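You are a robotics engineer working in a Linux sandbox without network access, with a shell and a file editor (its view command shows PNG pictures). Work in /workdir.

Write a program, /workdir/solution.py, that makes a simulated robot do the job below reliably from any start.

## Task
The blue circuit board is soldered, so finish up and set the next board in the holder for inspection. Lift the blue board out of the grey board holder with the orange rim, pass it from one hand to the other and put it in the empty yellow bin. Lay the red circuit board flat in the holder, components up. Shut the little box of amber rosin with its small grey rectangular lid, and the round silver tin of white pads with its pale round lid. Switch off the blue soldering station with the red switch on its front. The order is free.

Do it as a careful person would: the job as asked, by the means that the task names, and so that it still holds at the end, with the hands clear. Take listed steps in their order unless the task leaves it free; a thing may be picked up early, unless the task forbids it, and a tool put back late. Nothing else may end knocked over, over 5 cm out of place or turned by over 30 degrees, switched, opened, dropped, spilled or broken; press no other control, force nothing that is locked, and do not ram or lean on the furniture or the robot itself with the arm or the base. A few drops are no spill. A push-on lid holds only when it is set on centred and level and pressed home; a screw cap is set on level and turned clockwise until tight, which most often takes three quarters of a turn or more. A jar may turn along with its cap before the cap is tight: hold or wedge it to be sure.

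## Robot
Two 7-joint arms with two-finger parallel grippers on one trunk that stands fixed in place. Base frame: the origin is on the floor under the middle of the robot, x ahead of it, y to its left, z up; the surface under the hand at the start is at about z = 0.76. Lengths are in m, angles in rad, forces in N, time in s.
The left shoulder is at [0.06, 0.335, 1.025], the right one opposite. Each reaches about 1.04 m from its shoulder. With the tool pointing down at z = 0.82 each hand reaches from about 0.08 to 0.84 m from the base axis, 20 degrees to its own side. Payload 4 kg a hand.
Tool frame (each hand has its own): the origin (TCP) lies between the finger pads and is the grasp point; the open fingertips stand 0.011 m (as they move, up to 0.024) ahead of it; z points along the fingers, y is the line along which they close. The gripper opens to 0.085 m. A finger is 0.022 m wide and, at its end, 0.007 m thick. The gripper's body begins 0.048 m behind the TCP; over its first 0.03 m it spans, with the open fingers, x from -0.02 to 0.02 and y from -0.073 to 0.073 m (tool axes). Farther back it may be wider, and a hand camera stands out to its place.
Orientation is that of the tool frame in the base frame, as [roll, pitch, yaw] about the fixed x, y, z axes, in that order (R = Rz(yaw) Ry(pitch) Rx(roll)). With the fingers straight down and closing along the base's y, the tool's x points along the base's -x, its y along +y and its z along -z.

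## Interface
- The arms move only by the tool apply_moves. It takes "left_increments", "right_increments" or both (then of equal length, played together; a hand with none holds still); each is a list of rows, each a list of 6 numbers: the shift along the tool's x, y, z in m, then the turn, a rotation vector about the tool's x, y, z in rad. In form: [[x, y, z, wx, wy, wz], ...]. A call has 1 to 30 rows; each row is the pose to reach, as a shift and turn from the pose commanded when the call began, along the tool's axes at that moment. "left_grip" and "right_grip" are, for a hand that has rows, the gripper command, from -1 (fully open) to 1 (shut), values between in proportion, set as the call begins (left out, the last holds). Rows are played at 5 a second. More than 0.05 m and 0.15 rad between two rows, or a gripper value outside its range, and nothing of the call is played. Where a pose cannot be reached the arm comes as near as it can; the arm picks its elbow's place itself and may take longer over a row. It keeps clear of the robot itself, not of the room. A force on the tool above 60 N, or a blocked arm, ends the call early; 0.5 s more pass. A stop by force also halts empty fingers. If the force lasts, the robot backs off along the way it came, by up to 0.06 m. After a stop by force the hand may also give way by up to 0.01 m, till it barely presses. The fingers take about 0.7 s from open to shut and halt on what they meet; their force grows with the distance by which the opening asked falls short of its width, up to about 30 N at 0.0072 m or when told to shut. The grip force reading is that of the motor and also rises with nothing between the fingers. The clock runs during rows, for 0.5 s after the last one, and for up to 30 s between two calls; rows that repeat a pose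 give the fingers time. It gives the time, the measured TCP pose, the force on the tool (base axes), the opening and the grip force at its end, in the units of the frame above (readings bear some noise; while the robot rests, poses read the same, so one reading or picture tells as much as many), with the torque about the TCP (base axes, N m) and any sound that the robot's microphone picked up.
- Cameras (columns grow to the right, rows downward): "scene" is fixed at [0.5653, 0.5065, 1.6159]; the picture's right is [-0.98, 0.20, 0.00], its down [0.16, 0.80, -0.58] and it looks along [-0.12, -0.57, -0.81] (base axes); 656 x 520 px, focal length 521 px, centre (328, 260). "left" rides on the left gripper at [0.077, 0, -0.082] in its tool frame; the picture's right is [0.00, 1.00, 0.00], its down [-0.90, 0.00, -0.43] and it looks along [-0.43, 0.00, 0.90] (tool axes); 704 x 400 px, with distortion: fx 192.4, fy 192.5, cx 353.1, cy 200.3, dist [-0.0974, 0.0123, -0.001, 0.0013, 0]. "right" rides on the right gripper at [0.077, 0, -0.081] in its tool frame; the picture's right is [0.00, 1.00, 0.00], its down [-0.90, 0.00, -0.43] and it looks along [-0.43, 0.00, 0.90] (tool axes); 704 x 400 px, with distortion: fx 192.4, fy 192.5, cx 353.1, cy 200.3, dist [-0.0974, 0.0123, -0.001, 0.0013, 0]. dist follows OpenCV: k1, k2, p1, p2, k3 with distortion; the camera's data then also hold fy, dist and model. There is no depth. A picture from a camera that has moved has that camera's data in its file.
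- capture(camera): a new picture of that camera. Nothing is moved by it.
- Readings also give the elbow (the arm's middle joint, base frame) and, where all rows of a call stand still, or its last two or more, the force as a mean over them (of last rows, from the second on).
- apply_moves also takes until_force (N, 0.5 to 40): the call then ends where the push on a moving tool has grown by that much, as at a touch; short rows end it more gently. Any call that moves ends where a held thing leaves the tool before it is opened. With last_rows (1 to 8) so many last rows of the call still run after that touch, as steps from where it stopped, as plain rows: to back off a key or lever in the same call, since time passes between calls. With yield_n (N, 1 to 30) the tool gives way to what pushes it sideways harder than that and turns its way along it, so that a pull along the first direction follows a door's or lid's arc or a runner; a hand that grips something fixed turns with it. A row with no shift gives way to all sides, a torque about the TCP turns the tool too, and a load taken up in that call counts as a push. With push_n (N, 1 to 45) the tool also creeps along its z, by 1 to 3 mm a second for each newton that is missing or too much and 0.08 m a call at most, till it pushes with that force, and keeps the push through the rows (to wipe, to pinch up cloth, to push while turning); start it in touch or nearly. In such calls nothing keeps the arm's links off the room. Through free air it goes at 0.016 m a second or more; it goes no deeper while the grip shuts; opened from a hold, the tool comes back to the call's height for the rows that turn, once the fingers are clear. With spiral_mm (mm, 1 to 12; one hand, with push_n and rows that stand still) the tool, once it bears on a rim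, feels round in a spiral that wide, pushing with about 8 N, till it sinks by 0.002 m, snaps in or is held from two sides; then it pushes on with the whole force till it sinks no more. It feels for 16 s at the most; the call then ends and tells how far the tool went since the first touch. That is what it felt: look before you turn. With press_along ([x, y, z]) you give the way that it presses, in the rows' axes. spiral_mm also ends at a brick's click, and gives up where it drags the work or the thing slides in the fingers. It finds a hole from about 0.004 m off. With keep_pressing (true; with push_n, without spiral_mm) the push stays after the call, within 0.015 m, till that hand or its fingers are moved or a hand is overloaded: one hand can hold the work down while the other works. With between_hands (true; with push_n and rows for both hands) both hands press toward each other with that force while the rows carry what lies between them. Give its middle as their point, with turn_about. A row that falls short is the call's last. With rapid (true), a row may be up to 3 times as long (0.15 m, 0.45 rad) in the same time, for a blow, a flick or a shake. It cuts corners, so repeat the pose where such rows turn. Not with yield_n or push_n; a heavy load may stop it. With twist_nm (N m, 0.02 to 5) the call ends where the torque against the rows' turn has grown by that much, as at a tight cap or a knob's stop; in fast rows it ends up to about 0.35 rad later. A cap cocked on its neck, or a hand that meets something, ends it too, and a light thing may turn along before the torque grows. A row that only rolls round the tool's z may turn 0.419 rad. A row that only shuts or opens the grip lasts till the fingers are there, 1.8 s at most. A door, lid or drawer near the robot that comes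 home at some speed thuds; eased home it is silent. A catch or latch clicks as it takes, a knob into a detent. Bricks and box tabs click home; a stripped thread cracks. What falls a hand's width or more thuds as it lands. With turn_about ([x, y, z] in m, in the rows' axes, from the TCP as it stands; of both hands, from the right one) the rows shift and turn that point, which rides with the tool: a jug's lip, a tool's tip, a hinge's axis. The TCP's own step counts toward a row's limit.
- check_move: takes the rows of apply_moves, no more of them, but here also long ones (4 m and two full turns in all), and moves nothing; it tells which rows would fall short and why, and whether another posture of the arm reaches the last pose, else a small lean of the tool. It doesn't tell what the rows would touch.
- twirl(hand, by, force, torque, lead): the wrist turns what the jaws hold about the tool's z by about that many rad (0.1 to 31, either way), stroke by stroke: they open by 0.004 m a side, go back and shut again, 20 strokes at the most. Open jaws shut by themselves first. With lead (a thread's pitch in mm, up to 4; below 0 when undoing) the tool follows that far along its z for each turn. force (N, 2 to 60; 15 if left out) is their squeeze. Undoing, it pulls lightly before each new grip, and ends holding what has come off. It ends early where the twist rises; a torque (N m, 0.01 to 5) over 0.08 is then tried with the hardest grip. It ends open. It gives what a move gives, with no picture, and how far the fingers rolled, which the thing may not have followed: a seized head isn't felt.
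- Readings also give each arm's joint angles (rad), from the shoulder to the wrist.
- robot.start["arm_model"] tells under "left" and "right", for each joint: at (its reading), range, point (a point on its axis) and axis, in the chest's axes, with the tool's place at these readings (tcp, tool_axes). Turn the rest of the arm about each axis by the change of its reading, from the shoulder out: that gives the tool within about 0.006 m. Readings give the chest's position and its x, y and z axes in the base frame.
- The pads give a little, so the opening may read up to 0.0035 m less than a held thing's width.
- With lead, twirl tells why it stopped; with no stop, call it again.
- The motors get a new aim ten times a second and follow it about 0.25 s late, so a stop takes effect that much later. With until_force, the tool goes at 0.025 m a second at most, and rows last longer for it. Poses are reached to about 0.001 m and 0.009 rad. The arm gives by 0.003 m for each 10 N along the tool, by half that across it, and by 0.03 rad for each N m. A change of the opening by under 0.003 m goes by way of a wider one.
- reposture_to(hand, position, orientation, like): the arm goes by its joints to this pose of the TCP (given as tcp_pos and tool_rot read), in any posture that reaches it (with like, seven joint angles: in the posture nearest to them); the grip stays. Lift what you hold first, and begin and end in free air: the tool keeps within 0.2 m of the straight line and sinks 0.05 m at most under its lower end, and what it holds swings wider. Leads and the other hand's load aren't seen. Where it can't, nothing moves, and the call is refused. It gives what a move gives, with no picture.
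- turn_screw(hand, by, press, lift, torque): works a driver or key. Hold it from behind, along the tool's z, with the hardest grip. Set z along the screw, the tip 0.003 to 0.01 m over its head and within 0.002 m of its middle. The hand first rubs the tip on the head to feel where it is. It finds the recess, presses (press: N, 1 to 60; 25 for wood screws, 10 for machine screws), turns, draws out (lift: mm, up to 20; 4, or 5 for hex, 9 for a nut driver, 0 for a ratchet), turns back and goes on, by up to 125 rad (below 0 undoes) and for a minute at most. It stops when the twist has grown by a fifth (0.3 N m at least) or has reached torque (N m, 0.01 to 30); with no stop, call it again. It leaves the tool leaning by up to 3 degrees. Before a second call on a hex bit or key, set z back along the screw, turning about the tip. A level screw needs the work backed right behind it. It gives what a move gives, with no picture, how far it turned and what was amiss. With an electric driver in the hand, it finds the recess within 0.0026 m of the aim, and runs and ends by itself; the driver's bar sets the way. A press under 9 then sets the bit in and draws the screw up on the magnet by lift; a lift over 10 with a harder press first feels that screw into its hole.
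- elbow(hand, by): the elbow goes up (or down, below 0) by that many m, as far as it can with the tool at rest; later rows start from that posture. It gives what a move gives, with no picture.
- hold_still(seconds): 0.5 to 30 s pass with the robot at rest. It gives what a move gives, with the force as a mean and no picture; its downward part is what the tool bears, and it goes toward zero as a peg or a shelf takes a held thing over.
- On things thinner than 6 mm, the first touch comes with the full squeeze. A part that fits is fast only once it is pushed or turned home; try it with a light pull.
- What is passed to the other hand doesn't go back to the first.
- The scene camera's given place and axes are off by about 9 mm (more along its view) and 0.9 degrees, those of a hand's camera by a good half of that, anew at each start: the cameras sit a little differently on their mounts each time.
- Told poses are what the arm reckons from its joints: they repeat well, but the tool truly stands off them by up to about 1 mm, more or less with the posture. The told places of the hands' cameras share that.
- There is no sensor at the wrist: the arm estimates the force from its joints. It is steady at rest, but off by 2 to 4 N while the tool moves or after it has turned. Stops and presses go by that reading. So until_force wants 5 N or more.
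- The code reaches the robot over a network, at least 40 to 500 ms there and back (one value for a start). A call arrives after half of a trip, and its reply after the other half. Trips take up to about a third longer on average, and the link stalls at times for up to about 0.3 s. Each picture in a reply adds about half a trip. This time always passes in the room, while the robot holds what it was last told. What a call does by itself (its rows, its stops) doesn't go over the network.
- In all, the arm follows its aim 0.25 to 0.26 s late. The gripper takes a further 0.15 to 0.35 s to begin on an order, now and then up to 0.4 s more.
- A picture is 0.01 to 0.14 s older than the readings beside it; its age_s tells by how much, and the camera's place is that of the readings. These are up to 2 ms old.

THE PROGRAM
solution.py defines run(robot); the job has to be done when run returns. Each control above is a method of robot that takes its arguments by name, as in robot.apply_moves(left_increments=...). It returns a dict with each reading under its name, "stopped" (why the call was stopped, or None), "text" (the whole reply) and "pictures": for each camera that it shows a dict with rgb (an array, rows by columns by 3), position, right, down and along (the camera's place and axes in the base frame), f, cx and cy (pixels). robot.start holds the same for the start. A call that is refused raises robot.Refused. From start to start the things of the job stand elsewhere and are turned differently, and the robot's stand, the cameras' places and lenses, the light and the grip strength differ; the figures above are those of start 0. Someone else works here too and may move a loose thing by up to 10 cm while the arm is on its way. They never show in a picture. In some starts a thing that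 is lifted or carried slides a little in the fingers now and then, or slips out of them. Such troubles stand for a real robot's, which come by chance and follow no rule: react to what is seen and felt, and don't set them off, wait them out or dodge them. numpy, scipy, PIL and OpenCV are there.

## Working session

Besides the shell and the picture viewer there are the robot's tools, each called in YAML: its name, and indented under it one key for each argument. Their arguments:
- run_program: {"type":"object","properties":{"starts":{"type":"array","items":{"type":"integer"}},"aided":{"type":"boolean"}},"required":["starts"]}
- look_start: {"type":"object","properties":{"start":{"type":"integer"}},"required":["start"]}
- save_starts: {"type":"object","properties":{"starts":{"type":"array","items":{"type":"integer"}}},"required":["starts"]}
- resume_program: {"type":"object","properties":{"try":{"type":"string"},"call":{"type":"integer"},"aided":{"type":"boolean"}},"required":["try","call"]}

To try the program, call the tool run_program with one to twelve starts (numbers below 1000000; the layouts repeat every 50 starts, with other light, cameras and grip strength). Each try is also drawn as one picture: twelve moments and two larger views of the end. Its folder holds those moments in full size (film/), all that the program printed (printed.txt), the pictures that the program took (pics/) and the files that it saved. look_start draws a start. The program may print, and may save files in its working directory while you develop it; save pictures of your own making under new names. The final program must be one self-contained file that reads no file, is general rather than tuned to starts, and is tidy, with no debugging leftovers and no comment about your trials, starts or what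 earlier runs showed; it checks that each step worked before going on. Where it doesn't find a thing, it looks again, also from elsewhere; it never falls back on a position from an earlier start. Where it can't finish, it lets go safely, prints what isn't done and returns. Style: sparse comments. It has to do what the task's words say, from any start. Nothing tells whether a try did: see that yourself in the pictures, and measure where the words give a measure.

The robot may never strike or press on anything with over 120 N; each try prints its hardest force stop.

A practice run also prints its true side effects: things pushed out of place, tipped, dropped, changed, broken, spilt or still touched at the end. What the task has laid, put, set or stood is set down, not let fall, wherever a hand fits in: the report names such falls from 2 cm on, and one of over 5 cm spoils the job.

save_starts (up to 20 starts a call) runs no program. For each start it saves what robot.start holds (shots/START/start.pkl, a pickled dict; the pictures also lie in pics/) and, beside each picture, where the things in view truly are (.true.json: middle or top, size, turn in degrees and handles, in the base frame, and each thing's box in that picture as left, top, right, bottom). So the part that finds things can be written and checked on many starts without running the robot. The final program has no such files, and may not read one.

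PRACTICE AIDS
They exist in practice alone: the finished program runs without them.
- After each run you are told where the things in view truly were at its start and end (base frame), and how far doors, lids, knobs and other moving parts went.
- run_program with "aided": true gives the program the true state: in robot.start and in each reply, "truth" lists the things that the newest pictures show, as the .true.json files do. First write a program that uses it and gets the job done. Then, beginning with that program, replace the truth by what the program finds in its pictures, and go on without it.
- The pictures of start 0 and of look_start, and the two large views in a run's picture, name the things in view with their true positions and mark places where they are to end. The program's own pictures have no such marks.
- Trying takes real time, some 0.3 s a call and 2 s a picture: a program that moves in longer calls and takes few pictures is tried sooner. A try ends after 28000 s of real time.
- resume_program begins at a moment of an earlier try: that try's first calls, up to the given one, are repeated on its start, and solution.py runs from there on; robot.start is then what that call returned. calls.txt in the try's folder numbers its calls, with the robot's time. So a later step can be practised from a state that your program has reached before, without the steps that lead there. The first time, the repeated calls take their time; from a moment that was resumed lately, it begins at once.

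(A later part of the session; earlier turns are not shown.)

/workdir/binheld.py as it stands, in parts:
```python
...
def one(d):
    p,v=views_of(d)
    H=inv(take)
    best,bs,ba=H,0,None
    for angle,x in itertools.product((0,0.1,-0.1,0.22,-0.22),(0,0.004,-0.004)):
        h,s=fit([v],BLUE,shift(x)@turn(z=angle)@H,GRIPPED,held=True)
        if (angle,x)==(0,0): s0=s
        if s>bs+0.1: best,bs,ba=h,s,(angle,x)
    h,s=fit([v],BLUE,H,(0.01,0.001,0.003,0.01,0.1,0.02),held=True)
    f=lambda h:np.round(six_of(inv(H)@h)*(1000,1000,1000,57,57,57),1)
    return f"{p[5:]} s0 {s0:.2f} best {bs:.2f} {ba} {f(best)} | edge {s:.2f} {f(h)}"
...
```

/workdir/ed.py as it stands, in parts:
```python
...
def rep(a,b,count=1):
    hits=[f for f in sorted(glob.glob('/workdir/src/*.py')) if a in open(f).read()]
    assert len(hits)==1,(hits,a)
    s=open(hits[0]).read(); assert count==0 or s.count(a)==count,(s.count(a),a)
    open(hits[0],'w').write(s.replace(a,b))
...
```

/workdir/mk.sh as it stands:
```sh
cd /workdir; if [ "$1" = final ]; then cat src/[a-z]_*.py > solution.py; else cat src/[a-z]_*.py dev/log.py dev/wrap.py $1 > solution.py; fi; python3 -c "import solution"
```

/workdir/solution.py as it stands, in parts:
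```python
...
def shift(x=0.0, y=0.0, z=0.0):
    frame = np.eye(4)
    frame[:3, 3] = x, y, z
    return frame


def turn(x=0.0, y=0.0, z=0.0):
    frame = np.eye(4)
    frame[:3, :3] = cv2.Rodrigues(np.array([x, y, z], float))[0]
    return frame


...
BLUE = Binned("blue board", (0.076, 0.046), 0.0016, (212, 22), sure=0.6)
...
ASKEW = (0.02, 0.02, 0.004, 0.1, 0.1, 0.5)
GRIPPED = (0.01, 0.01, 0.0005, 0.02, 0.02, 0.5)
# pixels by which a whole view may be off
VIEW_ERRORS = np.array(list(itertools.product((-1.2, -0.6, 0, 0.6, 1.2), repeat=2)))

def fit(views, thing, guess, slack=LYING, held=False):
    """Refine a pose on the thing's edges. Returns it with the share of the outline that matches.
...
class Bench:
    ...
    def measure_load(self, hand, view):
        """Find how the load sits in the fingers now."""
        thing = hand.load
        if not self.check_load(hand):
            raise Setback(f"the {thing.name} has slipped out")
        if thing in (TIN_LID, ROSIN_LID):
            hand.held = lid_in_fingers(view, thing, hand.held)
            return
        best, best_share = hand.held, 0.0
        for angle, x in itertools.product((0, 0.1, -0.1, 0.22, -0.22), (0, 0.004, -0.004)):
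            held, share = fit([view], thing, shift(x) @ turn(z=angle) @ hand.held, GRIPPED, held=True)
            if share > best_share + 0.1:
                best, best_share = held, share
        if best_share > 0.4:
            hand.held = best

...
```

View /workdir/v/e.png

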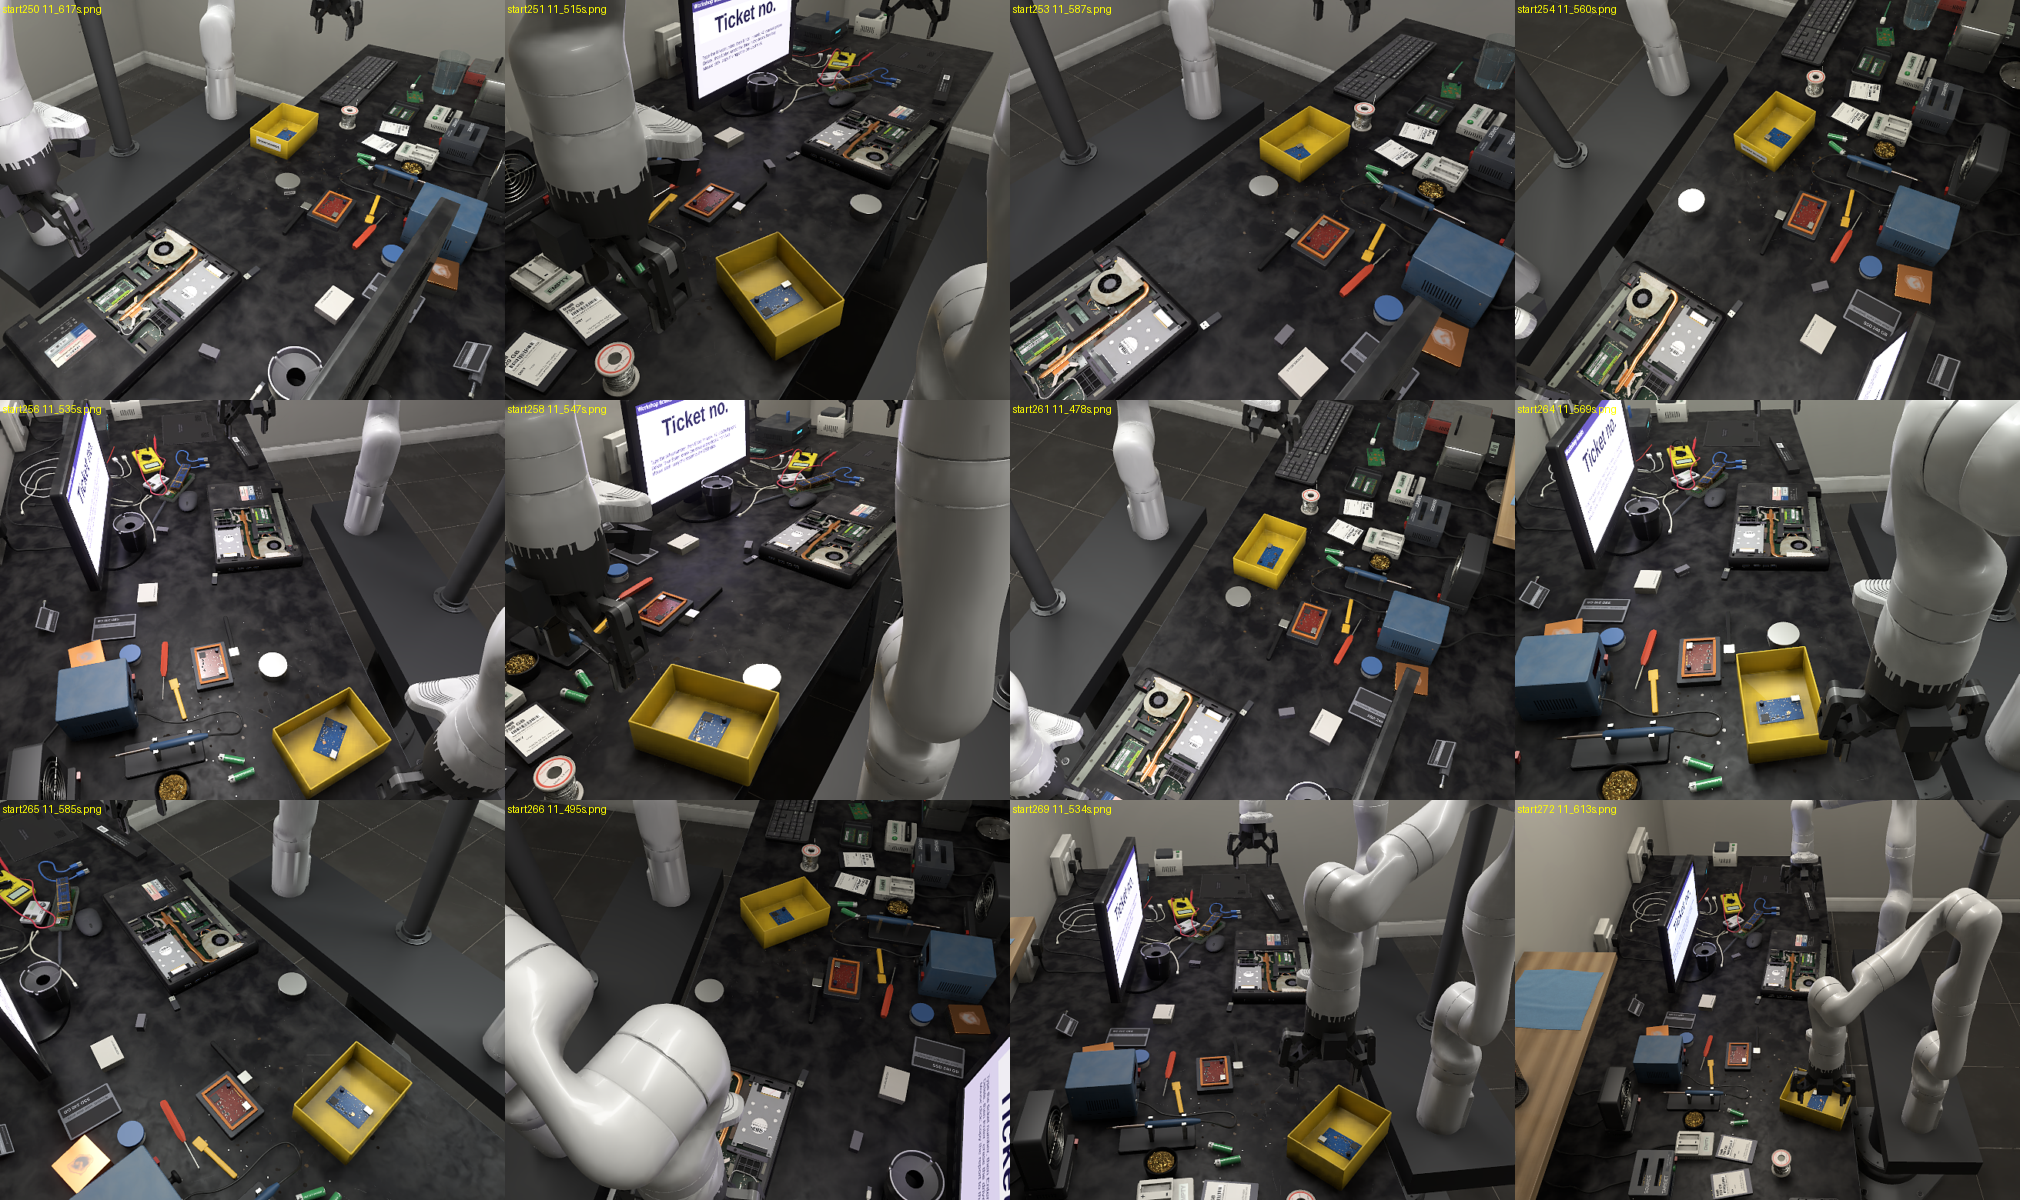

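View /workdir/v/l.png

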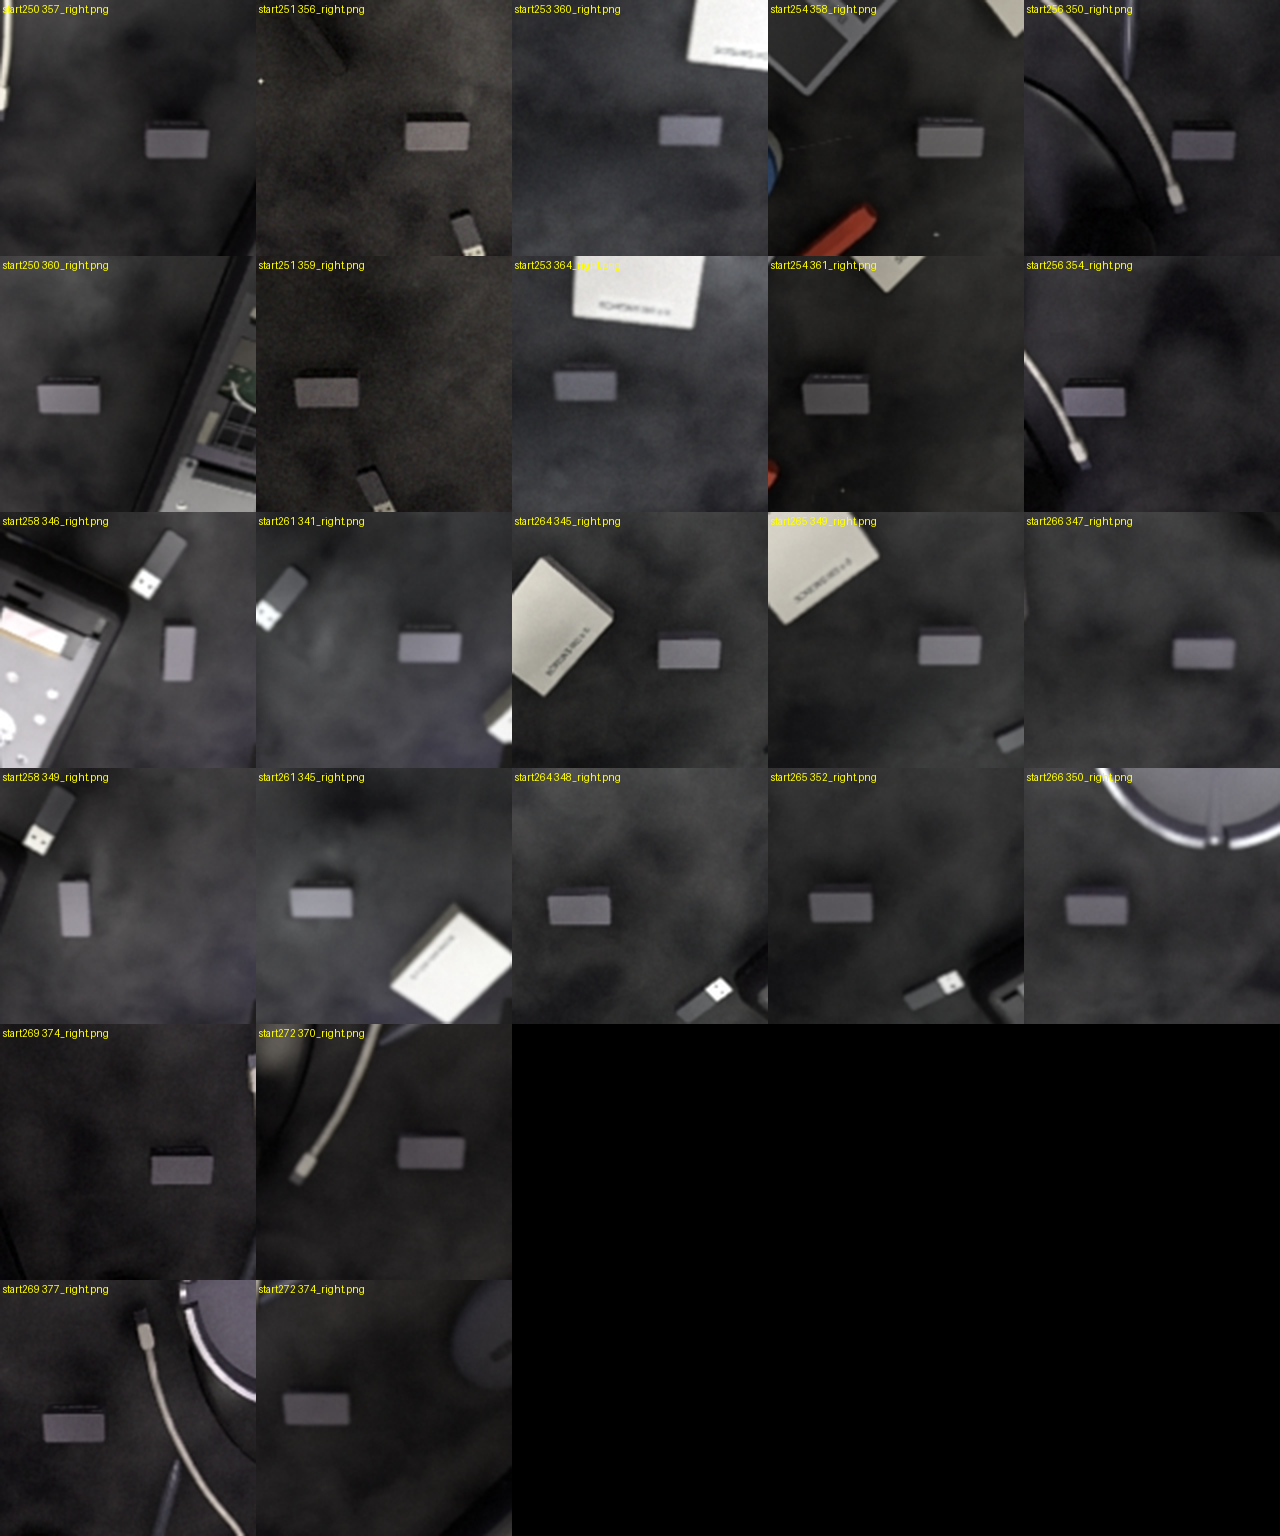

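```bash
cd /workdir && cat ed.py; cp solution.py /tmp/solution_a9affb.py; sed -n 948,1195p solution.py
```

```text
import glob
def rep(a,b,count=1):
    hits=[f for f in sorted(glob.glob('/workdir/src/*.py')) if a in open(f).read()]
    assert len(hits)==1,(hits,a)
    s=open(hits[0]).read(); assert count==0 or s.count(a)==count,(s.count(a),a)
    open(hits[0],'w').write(s.replace(a,b))
def fn(name,new):
    """replace the def (method or function) called name"""
    import re
    for f in sorted(glob.glob('/workdir/src/*.py')):
        L=open(f).read().split('\n')
        for i,l in enumerate(L):
            m=re.match(r'( *)def '+name+r'\(',l)
            if m:
                ind=len(m[1]); j=i+1
                while j<len(L) and (not L[j].strip() or len(L[j])-len(L[j].lstrip())>ind): j+=1
                while not L[j-1].strip(): j-=1
                L[i:j]=new.strip('\n').split('\n') if new else []
                if not new: del L[i]
                open(f,'w').write('\n'.join(L)); return
    raise KeyError(name)


def slanted(x, z, tilt, width):
    """A hand leaning forward along x, the lower corner of its fingertips at (x, 0, z)."""
    return down((x, 0, z), PI, -tilt) @ shift(0.011, 0, -tip(width))


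def canted(angle):
    """A roll about the axis of the lying screwdriver."""
    return shift(z=0.008) @ turn(x=-angle) @ shift(z=-0.008)


class Fetcher(Bench):
    """Gets the rosin box out of places where an upright hand cannot work."""

    def __init__(self, robot):
        super().__init__(robot)
        self.rosin_home = self.driver_home = self.ashtray_home = None

    def monitor_corner(self):
        if MONITOR not in self.places:
            raise Setback("the monitor could not be made out")
        return at_height(self.places[MONITOR] @ shift(-MONITOR.half[0], MONITOR.half[1]), TABLE)

    def skimming(self, hand, frame, least=0.029):
        """The pose at a height that just clears the bench's small things."""
        lowest = at(frame, np.vstack([hand.load_points, (-0.011, 0, tip(0))]))[:, 2].min() - TABLE
        return shift(z=np.clip(lowest, least, 0.045) - lowest) @ frame

    def glide(self, hand, goal, ignore=()):
        """Bring a leaning hand to the goal low over the bench, backing out and in as far as it takes.

        The screwdriver's tip sweeps wide, so it goes higher wherever the monitor allows.
        """
        if not hand.load and (hand.aim[:3, 2] @ goal[:3, 2] < 0.8 or hand.aim[2, 3] > TABLE + 0.08):
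            self.travel(hand, self.skimming(hand, backed(goal, 0.03)))

        def room(frames):
            return self.clearance(frames, hand.width, (hand.load, *ignore), hand.load_points)

        def lane(end, distance):
            for frame in [end] + [self.skimming(hand, backed(end, d)) for d in (min(distance, 0.06), distance)]:
                yaw, roll, pitch = Rotation.from_matrix((frame @ FLIP)[:3, :3]).as_euler("ZXY")
                yield np.r_[at(frame), yaw % (2 * PI), -pitch, roll]

        def course(out, back_in):
            stops = list(lane(hand.aim, out)) + list(lane(goal, back_in))[::-1]
            return [down(p[:3], *p[3:]) for a, b in zip(stops, stops[1:])
                    for p in np.linspace(a, b, int(max(norm((b - a)[:3]) / 0.012, norm((b - a)[3:]) / 0.06)) + 2)]

        rows = max((course(*lengths) for lengths in itertools.product((0, 0.03, 0.06, 0.12, 0.18), repeat=2)),
                   key=lambda rows: min(room(rows), 0.012) - 5e-5 * len(rows))
        if room(rows) < min(0.001, room([hand.aim, goal]) - 0.002):
            raise Setback("there is no free way over the bench")
        highs = [self.skimming(hand, row, 0.045) for row in rows]
        free = [hand.load is DRIVER and room([high]) > 0.008 for high in highs[1:-1]]
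        shares = np.minimum(ndimage.distance_transform_edt([False, *free, False]) / 4, 1)
        stopped = hand.play([row + share * (high - row) for row, high, share in zip(rows, highs, shares)])
        if stopped:
            raise Setback(f"the {hand.side} hand was stopped: {stopped}")
        hand.move(goal)

    def peer(self, hand):
        """Seek the box from the front, under the monitor, and then round the monitor's left end."""
        def look_from(x, y):
            self.glide(hand, self.skimming(hand, self.monitor_corner() @ down((x, y, 0), PI, -1.15), 0.041))
            return self.look(hand)

        def found():
            middle = at(self.monitor_corner(), (0.03, -0.07, 0))[:2]
            return self.recognise([self.masked(view) for view in views], ROSIN, middle, 0.2) is not None

        if not hand.load:
            hand.grip(0.018)
        views = [look_from(-0.17, -0.05), look_from(-0.16, 0.04)]
        self.note_monitor(views)
        if not found() or at(inv(self.monitor_corner()) @ self.places[ROSIN])[0] > 0.045:
            views += [look_from(0.02, 0.085), look_from(0.07, 0.085)]
            self.glide(hand, backed(hand.aim, 0.15))
            if not found():
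                self.places.pop(ROSIN, None)

    def slanted_grip(self, hand, thing, margin):
        """The best leaning grip that has room: tool pose, the thing's pose in the tool, opening and width."""
        if thing is DRIVER and self.driver_home is None:
            far = at(inv(self.monitor_corner()) @ self.places[ROSIN])[0] > 0.085
            ways = [(-tilt, 0, 0, -0.031 if far else -0.018, tilt, 0.017, 0.028) for tilt in (1.15, 1.05, 0.95, 0.85)]
        elif thing is DRIVER:
            ways = [(abs(tilt - 0.8) - 10 * x, yaw, 0, x, tilt, 0.017, 0.03)
                    for yaw in (0, PI) for x in (0.01, -0.01, -0.025, -0.034) for tilt in np.arange(0.35, 1.2, 0.1)]
        else:
            ways = [(tilt + 2 * abs(skew) - 30 * x, quarter * PI / 2, skew, x, tilt,
                     width, width + length * abs(np.sin(skew)) + 0.012)
                    for quarter, (width, length) in enumerate([(0.017, 0.034), (0.034, 0.017)] * 2)
                    for skew in np.arange(-0.6, 0.61, 0.1) for x in (0, -0.008) for tilt in np.arange(0.35, 1.0, 0.1)
                    if width < length or (abs(skew) < 0.25 and x == 0)]
        for _, yaw, skew, x, tilt, width, opening in sorted(ways):
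            grip = turn(z=yaw) @ slanted(x, 0.0012, tilt, width)
            frame = self.places[thing] @ turn(z=skew) @ grip
            if frame[0, 2] > -0.3 and self.clearance([frame, backed(frame, 0.015)], opening, (thing, DRIVER)) > margin \
                    and self.clearance([frame], width, (thing, DRIVER)) > margin \
                    and hand.reaches(frame, at_height(backed(frame, 0.13), SAFE)):
                return frame, inv(grip), opening, width
        return None

    def scoop(self, hand, thing):
        """Take the thing with a leaning hand, looking at it from two sides on the way in."""
        def plan():
            way = self.slanted_grip(hand, thing, 0.0035) or self.slanted_grip(hand, thing, 0.002)
            if way is None:
                del self.places[thing]
                raise Setback(f"there is no room to take the {thing.name}")
            return way

        for aside in (0.05, 0.0):
            frame, _, opening, _ = plan()
            stands = [self.skimming(hand, backed(frame, 0.05 + aside) @ shift(y=y)) for y in (aside, -aside)]
            self.glide(hand, max(stands, key=lambda stand: (hand.reaches(at_height(backed(stand, 0.03), SAFE)),
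                                                            self.clearance([stand], opening))))
            hand.grip(opening)
            if self.recognise([self.masked(self.look(hand))], thing, at(self.places[thing])[:2], 0.12) is None:
                del self.places[thing]
                raise Setback(f"the {thing.name} is no longer where it was")
        frame, held, opening, width = plan()
        hand.grip(opening)
        if thing is DRIVER and self.driver_home is None:
            self.driver_home, held = self.places[DRIVER], held @ shift(z=0.0015)
            self.grip_flats(hand, frame)
        else:
            self.glide(hand, shift(z=0.005) @ backed(frame, 0.008), (thing,))
            if hand.feel(frame, 9):
                hand.move(shift(z=0.002) @ hand.aim)
        if abs(hand.grip(0) - width) > 0.004:
            hand.grip(opening)
            raise Setback(f"the fingers missed the {thing.name}")
        hand.load, hand.held, hand.held_width = thing, held, hand.width
        hand.move(shift(z=0.008) @ backed(hand.aim, 0.012), 0.004)

    def grip_flats(self, hand, frame):
        """Catch the six-sided handle by two flats, between which it cannot roll, and press it deep into the fingers."""
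        driver = self.places[DRIVER]
        x = at(inv(driver) @ frame, (-0.011, 0, tip(0.017)))[0]
        above, near, on = (driver @ canted(0.45) @ slanted(x, z, 0.9, 0.02) for z in (0.027, 0.0096, 0.0079))
        self.glide(hand, above, (DRIVER,))
        for pose, opening in ((near, 0.02), (on, 0.0125)):
            hand.feel(pose, 7)
            hand.grip(opening)
        hand.move(shift(z=0.004) @ on)
        hand.move(driver @ slanted(x, 0.014, 0.9, 0.016), swing=0.06)
        for z in (0.003, -0.001, -0.002):
            if hand.feel(shift(z=z) @ frame, 30):
                break

    def lay_down(self, hand, pose):
        thing, goal = hand.load, pose @ inv(hand.held)
        self.glide(hand, shift(z=0.012) @ goal)
        hand.land(goal, 0.008)
        if not self.check_load(hand):
            raise Setback(f"the {thing.name} has slipped out")
        self.let_go(hand)
        self.places[thing] = pose

    def stroke(self, hand):
        """Tool poses for one sweep of the screwdriver that brings the box forward; it slides square to the shaft."""
        corner, box = self.monitor_corner(), self.places[ROSIN]
        outline, from_tip = at(box, ROSIN.hull), inv(hand.held @ shift(*DRIVER_TIP))

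        def has_room(*frames):
            return self.clearance(frames, hand.width, (DRIVER, ROSIN), hand.load_points) > 0.0005

        def way(side, yaw, length, _):
            return at(turn(z=yaw), (0, side * length, 0))

        def stays_in_reach(option):
            return option[0] > 0 or at(inv(corner), at(box) + way(*option))[1] > -0.125

        def cost(option):
            behind, left, _ = at(inv(corner), at(box) + way(*option))
            cramped = max(0, 0.028 - FOOT.distance(self.places[FOOT], outline + way(*option)).min())
            astray = 1.5 * max(0, left + 0.01 + 0.4 * behind) + 0.6 * max(0, -0.09 - left) - 0.3 * left
            glancing = 1.5 * max(0, 0.024 - option[3]) + 12 * max(0, 0.01 - option[3])
            return max(behind, -0.035) + 1.5 * cramped + astray + glancing

        options = itertools.product((-1, 1), yaw_of(corner) + np.arange(-0.9, 0.7, 0.05),
                                    (0.02, 0.03, 0.045, 0.06), (0.028, 0.023, 0.019, 0.015, 0.01, 0.006, 0.002))
        options = sorted(filter(stays_in_reach, options), key=cost)
        for (side, yaw, length, over), (height, slant) in itertools.product(options, SHAFT_SLOPES):
            shaft = shift(*at(box)) @ turn(z=yaw)
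            beside = -(side * at(inv(shaft), outline)[:, 1]).min() + 0.006
            begin, end, eased = (shaft @ shift(over, side * y, height - over * slant) @ turn(y=slant) @ from_tip
                                 for y in (-beside, length - 0.01, length - beside))
            if has_room(begin, end):
                *way_in, out = (shaft @ shift(over - back, side * (y - beside), 0.03) @ turn(y=0.02) @ from_tip
                                for back, y in ((0.025, 0.008), (0.004, 0.008), (0.004, 0), (0.025, length)))
                frames = [*way_in, begin, end, eased, out]
                if has_room(*frames) and hand.reaches(*frames):
                    return frames
        raise Setback("the screwdriver does not reach the rosin box")

    def rake(self, hand):
        before = self.places[ROSIN]
        hover, *sweep = self.stroke(hand)
        self.glide(hand, hover)
        for frame in sweep:
            hand.move(frame, 0.004, swing=0.03)
        self.peer(hand)
        if ROSIN not in self.places or norm(at(self.places[ROSIN] - before)) < 0.003:
            raise Setback("the rosin box did not follow the screwdriver")

    def borrow_driver(self, hand):
        if not hand.load:
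            self.whereabouts(DRIVER)
            self.scoop(self.use(hand), DRIVER)

    def return_driver(self):
        if self.driver_home is not None:
            self.borrow_driver(self.right)
            home, by_flats = self.driver_home, self.right.held_width < 0.0168
            self.lay_down(self.right, home @ shift(z=0.003) @ canted(0.33) if by_flats else home)
            self.places[DRIVER], self.driver_home = home, None

    def move_ashtray(self, hand, spot):
        """Lift the ashtray a little and set it down on another spot of the monitor's foot."""
        grip = turn(z=yaw_of(self.monitor_corner())) @ slanted(0.003, 0.024, 1.15, 0.075)
        place = at(self.locate(hand, ASHTRAY, PI)[0])
        frame = shift(*place) @ grip
        self.travel(hand, backed(frame, 0.06), 0.085)
        if hand.feel(frame, 9, 0.004) or hand.grip(0.05) < 0.058:
            hand.move(backed(hand.aim, 0.06), 0.005, 0.085)
            raise Setback("the fingers missed the ashtray")
        hand.play([shift(*p) @ shift(z=0.004) @ grip for p in [place, place, *np.linspace(place, spot, 16)]])
        hand.land(shift(*spot) @ grip, 0.0)
        self.places[ASHTRAY] = shift(*spot)
        hand.grip(0.085)
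        hand.move(backed(hand.aim, 0.07), 0.008)
        if norm(at(self.locate(hand, ASHTRAY, PI)[0]) - spot) > 0.01:
            raise Setback("the ashtray is not where it was set down")

    def bare_spot(self, hand):
        """A pose for the box on bare bench, as near its old place as leaves room for an upright hand."""
        points = grid(shift(*self.rosin_home[:2] - (0.15, 0), TABLE), 0.22, 0.004)
        shade = fuse(hand.survey, points, lambda rgb: np.log(rgb.max(-1) + 20))
        busy = ndimage.maximum_filter(np.nan_to_num(ndimage.morphological_gradient(shade, 3), nan=1.0), 15)
        points, busy = points[::3, ::3].reshape(-1, 3), busy[::3, ::3].ravel()
        for point in points[np.argsort(np.maximum(busy, 0.45) + norm(points - self.rosin_home, axis=1))]:
            pose = shift(*point) @ turn(z=yaw_of(hand.aim @ hand.held) - bearing(hand.aim[:, 2]))
            upright = down(point + (0, 0, 0.03), -PI / 2)
            room = self.clearance([pose @ inv(hand.held), upright], 0.05, (ROSIN,))
```

```bash
cd /workdir && python3 - <<'EOF'
from ed import *
rep('''GRIPPED = (0.01, 0.01, 0.0005, 0.02, 0.02, 0.5)
''','''GRIPPED = (0.01, 0.01, 0.0005, 0.02, 0.02, 0.5)
TIPPING = (0.01, 0.001, 0.003, 0.01, 0.1, 0.02)
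''')
rep('''        """Find how the load sits in the fingers now."""''','''        """Find how the load sits in the fingers now. A board held by its edges can tip; other loads can swivel."""''')
rep('''        best, best_share = hand.held, 0.0
        for angle, x in itertools.product((0, 0.1, -0.1, 0.22, -0.22), (0, 0.004, -0.004)):
            held, share = fit([view], thing, shift(x) @ turn(z=angle) @ hand.held, GRIPPED, held=True)
''','''        axis, slack = ("y", TIPPING) if thing is BLUE and hand.width > BLUE.half[1] else ("z", GRIPPED)
        best, best_share = hand.held, 0.0
        for angle, x in itertools.product((0, 0.1, -0.1, 0.22, -0.22), (0, 0.004, -0.004)):
            held, share = fit([view], thing, shift(x) @ turn(**{axis: angle}) @ hand.held, slack, held=True)
''')
EOF
sh mk.sh final && diff /tmp/solution_a9affb.py solution.py; awk 'length>120' solution.py | wc -l
python3 - <<'EOF'
import re
s=open('/workdir/binheld.py').read()
s=s.replace("shift(x)@turn(z=angle)@H,GRIPPED","shift(x)@turn(y=angle)@H,TIPPING")
open('/workdir/binheld.py','w').write(s)
EOF
timeout 550 python3 binheld.py 041 042
```

```text
542a543
> TIPPING = (0.01, 0.001, 0.003, 0.01, 0.1, 0.02)
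916c917
<         """Find how the load sits in the fingers now."""
---
>         """Find how the load sits in the fingers now. A board held by its edges can tip; other loads can swivel."""
922a924
>         axis, slack = ("y", TIPPING) if thing is BLUE and hand.width > BLUE.half[1] else ("z", GRIPPED)
925c927
<             held, share = fit([view], thing, shift(x) @ turn(z=angle) @ hand.held, GRIPPED, held=True)
---
>             held, share = fit([view], thing, shift(x) @ turn(**{axis: angle}) @ hand.held, slack, held=True)
0
041_start40/pics/233_left.png s0 0.90 best 0.90 (0, 0) [-1.1  0.9 -0.5  0.   0.4 -0.4] | edge 0.90 [-1.1  0.9 -0.5  0.   0.4 -0.4]
041_start41/pics/245_left.png s0 0.88 best 0.88 (0, 0) [ 0.1  0.4 -0.5  0.  -0.6 -0.2] | edge 0.88 [ 0.1  0.4 -0.5  0.  -0.6 -0.2]
041_start42/pics/252_left.png s0 0.77 best 0.94 (0.1, 0) [-6.8  0.3 -0.4  0.   1.4 -0.3] | edge 0.77 [ 2.   0.3 -0.  -0.1 -3.7 -0.5]
041_start43/pics/224_left.png s0 0.88 best 0.88 (0, 0) [-0.2  0.2 -0.6  0.   0.5  0.2] | edge 0.88 [-0.2  0.2 -0.6  0.   0.5  0.2]
041_start44/pics/240_left.png s0 0.94 best 0.94 (0, 0) [-0.4  0.6  0.1  0.   0.1  0.2] | edge 0.94 [-0.4  0.6  0.1  0.   0.1  0.2]
041_start45/pics/230_left.png s0 0.92 best 0.92 (0, 0) [-0.9  0.2 -1.6 -0.   0.  -0.3] | edge 0.92 [-0.9  0.2 -1.6 -0.   0.  -0.3]
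041_start46/pics/236_left.png s0 0.96 best 0.96 (0, 0) [-1.7 -0.1 -2.9 -0.1 -1.4 -0.6] | edge 0.96 [-1.7 -0.1 -2.9 -0.1 -1.4 -0.6]
041_start47/pics/231_left.png s0 0.96 best 0.96 (0, 0) [-1.6  0.5 -1.3  0.   1.5 -0.2] | edge 0.96 [-1.6  0.5 -1.3  0.   1.5 -0.2]
041_start48/pics/240_left.png s0 0.85 best 0.85 (0, 0) [-0.3  0.6 -0.6  0.  -0.6 -0. ] | edge 0.85 [-0.3  0.6 -0.6  0.  -0.6 -0. ]
041_start49/pics/241_left.png s0 0.96 best 0.96 (0, 0) [-1.8  0.5 -2.8 -0.  -3.4 -0.2] | edge 0.96 [-1.8  0.5 -2.8 -0.  -3.4 -0.2]
042_start250/pics/240_left.png s0 0.88 best 0.88 (0, 0) [-1.4  0.3 -1.   0.   0.   0.1] | edge 0.88 [-1.4  0.3 -1.   0.   0.   0.1]
042_start251/pics/239_left.png s0 0.94 best 0.94 (0, 0) [-2.   0.1 -3.1 -0.1 -2.1 -0.5] | edge 0.94 [-2.   0.1 -3.1 -0.1 -2.1 -0.5]
042_start253/pics/239_left.png s0 0.88 best 0.88 (0, 0) [-0.8  0.3 -1.   0.   0.3 -0. ] | edge 0.88 [-0.8  0.3 -1.   0.   0.3 -0. ]
042_start254/pics/229_left.png s0 0.90 best 0.90 (0, 0) [-1.9  0.3 -1.   0.   0.2 -0.1] | edge 0.90 [-1.9  0.3 -1.   0.   0.2 -0.1]
042_start256/pics/223_left.png s0 0.94 best 0.94 (0, 0) [-1.4  0.3 -3.6  0.  -5.   0.1] | edge 0.94 [-1.4  0.3 -3.6  0.  -5.   0.1]
042_start258/pics/230_left.png s0 0.88 best 0.88 (0, 0) [-1.8  0.9  0.5  0.1 -0.9  0.4] | edge 0.88 [-1.8  0.9  0.5  0.1 -0.9  0.4]
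042_start261/pics/229_left.png s0 0.92 best 0.92 (0, 0) [ 0.8 -0.1 -0.1 -0.   0.1 -0.1] | edge 0.92 [ 0.8 -0.1 -0.1 -0.   0.1 -0.1]
042_start264/pics/224_left.png s0 0.94 best 0.94 (0, 0) [-0.4  0.7  0.1  0.  -1.   0.1] | edge 0.94 [-0.4  0.7  0.1  0.  -1.   0.1]
042_start265/pics/230_left.png s0 0.90 best 0.90 (0, 0) [-0.3  0.1 -0.6 -0.   0.7 -0.4] | edge 0.90 [-0.3  0.1 -0.6 -0.   0.7 -0.4]
042_start266/pics/232_left.png s0 0.96 best 0.96 (0, 0) [-1.1  0.3 -0.8 -0.   1.1 -0.6] | edge 0.96 [-1.1  0.3 -0.8 -0.   1.1 -0.6]
042_start269/pics/230_left.png s0 0.85 best 0.85 (0, 0) [ -0.8   0.6  -4.1   0.  -10.4  -0.3] | edge 0.85 [ -0.8   0.6  -4.1   0.  -10.4  -0.3]
042_start272/pics/255_left.png s0 0.98 best 0.98 (0, 0) [-1.2  0.4 -1.3  0.   0.6 -0.6] | edge 0.98 [-1.2  0.4 -1.3  0.   0.6 -0.6]
```

run_program:
  starts: [269,273,275,278,279,282,283,284,285,286,287,289]

```text
start 269: the program ran to its end; ended at 537 s after 332 calls; force stops 0; side effects: none; picture: runs/043_start269/film.png
truly, at the start (base frame, m): blue power board middle [0.53, 0.17, 0.779], turned -90.0 degrees; yellow parts bin middle [0.324, 0.311, 0.79], turned -46.0 degrees; salvaged circuit board middle [0.411, 0.009, 0.765], turned 82.0 degrees; board holder bed top [0.53, 0.17, 0.774], turned -90.0 degrees; rosin box middle [0.563, -0.313, 0.766], turned 164.0 degrees; alcohol pad tin middle [0.267, 0.094, 0.771], turned -98.0 degrees; soldering station switch middle [0.693, 0.184, 0.803], turned to 12.0 degrees (shut -12.0, open 12.0); ashtray collar middle [0.67, -0.261, 0.847], turned -102.0 degrees; drive caddy middle [0.416, -0.194, 0.785], turned -96.0 degrees; monitor panel middle [0.746, -0.293, 0.95], turned to -0.0 degrees (shut 0.0, open 15.0); rosin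 box lid middle [0.54, -0.18, 0.762], turned -90.0 degrees; cup ashtray middle [0.67, -0.261, 0.805], turned -102.0 degrees; board holder middle [0.53, 0.17, 0.77], turned -90.0 degrees; card reader middle [0.476, -0.09, 0.764], turned 77.0 degrees; iron cord middle [0.57, 0.295, 0.771]; soldering iron middle [0.656, 0.34, 0.803], turned -90.0 degrees
truly, at the end (base frame, m): blue power board middle [0.326, 0.309, 0.769], turned -46.0 degrees; yellow parts bin middle [0.324, 0.311, 0.79], turned -46.0 degrees; salvaged circuit board middle [0.53, 0.17, 0.779], turned 90.0 degrees; board holder bed top [0.53, 0.17, 0.774], turned -90.0 degrees; rosin box middle [0.564, -0.313, 0.766], turned 164.0 degrees; alcohol pad tin middle [0.267, 0.094, 0.771], turned -98.0 degrees; soldering station switch middle [0.693, 0.184, 0.801], turned to -12.0 degrees (shut -12.0, open 12.0); solder reel middle [0.4, 0.563, 0.793], turned -90.0 degrees; mouse main button middle [0.492, -0.399, 0.779], slid to -0.0 (shut 0.0, open 0.001); computer mouse middle [0.499, -0.428, 0.774], turned -102.0 degrees; blue memory bundle middle [0.506, -0.539, 0.785], turned -114.0 degrees; mouse menu button middle [0.517, -0.404, 0.779], slid to -0.0 (shut 0.0, open 0.001); laptop middle [0.333, -0.284, 0.78], turned -96.0 degrees; memory module middle [0.304, -0.291, 0.786], turned -96.0 degrees; green memory bundle middle [0.52, -0.515, 0.77], turned -126.0 degrees; memory module middle [0.294, -0.29, 0.782], turned -96.0 degrees
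truly, parts that move: soldering station switch turns from -12 (shut) to 12 (open) degrees: 12 at the start, -12 to 12 on the way, -12 at the end; monitor panel turns from 0 (shut) to 15 (open) degrees: -0 at the start, -0 to -0 on the way, -0 at the end; mouse main button slides from 0 (shut) to 1 (open) mm: -0 at the start, -0 to -0 on the way, -0 at the end; mouse menu button slides from 0 (shut) to 1 (open) mm: -0 at the start, -0 to -0 on the way, -0 at the end; mouse wheel turns from 0 (shut) to 360 (open) degrees: 0 at the start, 0 to 0 on the way, 0 at the end; laptop lid turns from 0 (shut) to 130 (open) degrees: -0 at the start, -0 to -0 on the way, -0 at the end; laptop fan wheel turns from 0 (shut) to 360 (open) degrees: 0 at the start, 0 to 0 on the way, 0 at the end; battery lock slider slides from 0 (shut) to 3 (open) mm: 0 at the start, 0 to 0 on the way, 0 at the end

start 273: the program ran to its end; ended at 476 s after 317 calls; force stops 0; side effects: none; picture: runs/043_start273/film.png
truly, at the start (base frame, m): blue power board middle [0.58, 0.12, 0.779], turned -90.0 degrees; yellow parts bin middle [0.334, 0.331, 0.79], turned -42.0 degrees; salvaged circuit board middle [0.46, -0.003, 0.765], turned 113.0 degrees; board holder bed top [0.58, 0.12, 0.774], turned -90.0 degrees; rosin box middle [0.566, -0.142, 0.766], turned 168.0 degrees; alcohol pad tin middle [0.353, 0.017, 0.771], turned 157.0 degrees; soldering station switch middle [0.743, 0.134, 0.803], turned to 12.0 degrees (shut -12.0, open 12.0); drive caddy middle [0.466, -0.244, 0.785], turned -96.0 degrees; laptop fan wheel middle [0.349, -0.204, 0.785], turned to 0.0 degrees (shut 0.0, open 360.0); battery lock slider middle [0.309, -0.181, 0.791], slid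 to 0.0 (shut 0.0, open 0.003); card reader middle [0.526, -0.14, 0.764], turned 77.0 degrees; rosin box lid middle [0.59, -0.23, 0.762], turned -90.0 degrees; memory module middle [0.354, -0.341, 0.786], turned -96.0 degrees; memory module middle [0.344, -0.34, 0.782], turned -96.0 degrees; laptop lid middle [0.384, -0.334, 0.764], turned to -0.0 degrees (shut 0.0, open 130.0); laptop middle [0.383, -0.334, 0.78], turned -96.0 degrees
truly, at the end (base frame, m): blue power board middle [0.336, 0.329, 0.769], turned -41.0 degrees; yellow parts bin middle [0.334, 0.331, 0.79], turned -42.0 degrees; salvaged circuit board middle [0.58, 0.119, 0.779], turned 90.0 degrees; board holder bed top [0.58, 0.12, 0.774], turned -90.0 degrees; rosin box middle [0.568, -0.142, 0.766], turned 168.0 degrees; alcohol pad tin middle [0.353, 0.016, 0.771], turned 157.0 degrees; soldering station switch middle [0.743, 0.134, 0.801], turned to -12.0 degrees (shut -12.0, open 12.0); solder reel middle [0.45, 0.513, 0.793], turned -90.0 degrees; memory module middle [0.354, -0.341, 0.786], turned -96.0 degrees; laptop middle [0.383, -0.334, 0.78], turned -96.0 degrees; memory module middle [0.344, -0.34, 0.782], turned -96.0 degrees; laptop lid middle [0.384, -0.334, 0.764], turned to -0.0 degrees (shut 0.0, open 130.0); mouse main button middle [0.542, -0.449, 0.779], slid to -0.0 (shut 0.0, open 0.001); computer mouse middle [0.549, -0.478, 0.774], turned -102.0 degrees; mouse menu button middle [0.567, -0.454, 0.779], slid to -0.0 (shut 0.0, open 0.001); drive caddy middle [0.466, -0.244, 0.785], turned -96.0 degrees
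truly, parts that move: soldering station switch turns from -12 (shut) to 12 (open) degrees: 12 at the start, -12 to 12 on the way, -12 at the end; laptop fan wheel turns from 0 (shut) to 360 (open) degrees: 0 at the start, 0 to 0 on the way, 0 at the end; battery lock slider slides from 0 (shut) to 3 (open) mm: 0 at the start, 0 to 0 on the way, 0 at the end; laptop lid turns from 0 (shut) to 130 (open) degrees: -0 at the start, -0 to -0 on the way, -0 at the end; mouse main button slides from 0 (shut) to 1 (open) mm: -0 at the start, -0 to -0 on the way, -0 at the end; mouse menu button slides from 0 (shut) to 1 (open) mm: -0 at the start, -0 to -0 on the way, -0 at the end; pad plus key slides from 0 (shut) to 3 (open) mm: -0 at the start, -0 to -0 on the way, -0 at the end; pad minus key slides from 0 (shut) to 3 (open) mm: -0 at the start, -0 to -0 on the way, -0 at the end

start 275: the program ran to its end; ended at 508 s after 321 calls; force stops 0; side effects: none; picture: runs/043_start275/film.png
truly, at the start (base frame, m): blue power board middle [0.53, 0.07, 0.779], turned -90.0 degrees; yellow parts bin middle [0.261, 0.277, 0.79], turned 169.0 degrees; salvaged circuit board middle [0.245, -0.052, 0.765], turned 161.0 degrees; board holder bed top [0.53, 0.07, 0.774], turned -90.0 degrees; rosin box middle [0.646, -0.11, 0.766], turned 179.0 degrees; alcohol pad tin middle [0.35, -0.023, 0.771], turned -128.0 degrees; soldering station switch middle [0.693, 0.084, 0.803], turned to 12.0 degrees (shut -12.0, open 12.0); drive caddy middle [0.416, -0.294, 0.785], turned -96.0 degrees; card reader middle [0.476, -0.19, 0.764], turned 77.0 degrees; rosin box lid middle [0.54, -0.28, 0.762], turned -90.0 degrees; ashtray collar middle [0.67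, -0.361, 0.847], turned -102.0 degrees; screw carton lid middle [0.649, -0.17, 0.777], turned -98.0 degrees; laptop fan wheel middle [0.299, -0.254, 0.785], turned to 0.0 degrees (shut 0.0, open 360.0); monitor panel middle [0.746, -0.393, 0.95], turned to -0.0 degrees (shut 0.0, open 15.0); cup ashtray middle [0.67, -0.361, 0.805], turned -102.0 degrees; small screw carton middle [0.649, -0.17, 0.768], turned -98.0 degrees
truly, at the end (base frame, m): blue power board middle [0.258, 0.309, 0.769], turned -84.0 degrees; yellow parts bin middle [0.261, 0.277, 0.79], turned 169.0 degrees; salvaged circuit board middle [0.53, 0.072, 0.779], turned 90.0 degrees; board holder bed top [0.53, 0.07, 0.774], turned -90.0 degrees; rosin box middle [0.648, -0.109, 0.766], turned 179.0 degrees; alcohol pad tin middle [0.351, -0.022, 0.771], turned -128.0 degrees; soldering station switch middle [0.693, 0.084, 0.801], turned to -12.0 degrees (shut -12.0, open 12.0); solder reel middle [0.4, 0.463, 0.793], turned -90.0 degrees; laptop middle [0.333, -0.384, 0.78], turned -96.0 degrees; memory module middle [0.304, -0.391, 0.786], turned -96.0 degrees; memory module middle [0.294, -0.39, 0.782], turned -96.0 degrees; laptop lid middle [0.334, -0.384, 0.764], turned to -0.0 degrees (shut 0.0, open 130.0); mouse main button middle [0.492, -0.499, 0.779], slid to -0.0 (shut 0.0, open 0.001); drive caddy middle [0.416, -0.294, 0.785], turned -96.0 degrees; mouse menu button middle [0.517, -0.504, 0.779], slid to -0.0 (shut 0.0, open 0.001); computer mouse middle [0.499, -0.528, 0.774], turned -102.0 degrees
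truly, parts that move: soldering station switch turns from -12 (shut) to 12 (open) degrees: 12 at the start, -12 to 12 on the way, -12 at the end; laptop fan wheel turns from 0 (shut) to 360 (open) degrees: 0 at the start, 0 to 0 on the way, 0 at the end; monitor panel turns from 0 (shut) to 15 (open) degrees: -0 at the start, -0 to -0 on the way, -0 at the end; battery lock slider slides from 0 (shut) to 3 (open) mm: 0 at the start, 0 to 0 on the way, 0 at the end; laptop lid turns from 0 (shut) to 130 (open) degrees: -0 at the start, -0 to -0 on the way, -0 at the end; mouse main button slides from 0 (shut) to 1 (open) mm: -0 at the start, -0 to -0 on the way, -0 at the end; mouse menu button slides from 0 (shut) to 1 (open) mm: -0 at the start, -0 to -0 on the way, -0 at the end; pad minus key slides from 0 (shut) to 3 (open) mm: -0 at the start, -0 to -0 on the way, -0 at the end

start 278: the program ran to its end; ended at 495 s after 312 calls; force stops 0; side effects: none; picture: runs/043_start278/film.png
truly, at the start (base frame, m): blue power board middle [0.63, 0.07, 0.779], turned -90.0 degrees; yellow parts bin middle [0.469, 0.233, 0.79], turned 9.0 degrees; salvaged circuit board middle [0.368, -0.041, 0.765], turned -94.0 degrees; board holder bed top [0.63, 0.07, 0.774], turned -90.0 degrees; rosin box middle [0.629, -0.17, 0.766], turned 102.0 degrees; alcohol pad tin middle [0.485, 0.032, 0.771], turned 53.0 degrees; soldering station switch middle [0.793, 0.084, 0.803], turned to 12.0 degrees (shut -12.0, open 12.0); rechargeable cell middle [0.628, 0.281, 0.767], turned -113.0 degrees; iron cord middle [0.67, 0.195, 0.771]; board holder middle [0.63, 0.07, 0.77], turned -90.0 degrees; rechargeable cell middle [0.616, 0.314, 0.767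], turned -82.0 degrees; soldering iron middle [0.756, 0.24, 0.803], turned -90.0 degrees; dust brush middle [0.574, 0.008, 0.765], turned 90.0 degrees; alcohol tin lid middle [0.37, 0.07, 0.761], turned -90.0 degrees; battery lock slider middle [0.359, -0.231, 0.791], slid to 0.0 (shut 0.0, open 0.003); laptop fan wheel middle [0.399, -0.254, 0.785], turned to 0.0 degrees (shut 0.0, open 360.0)
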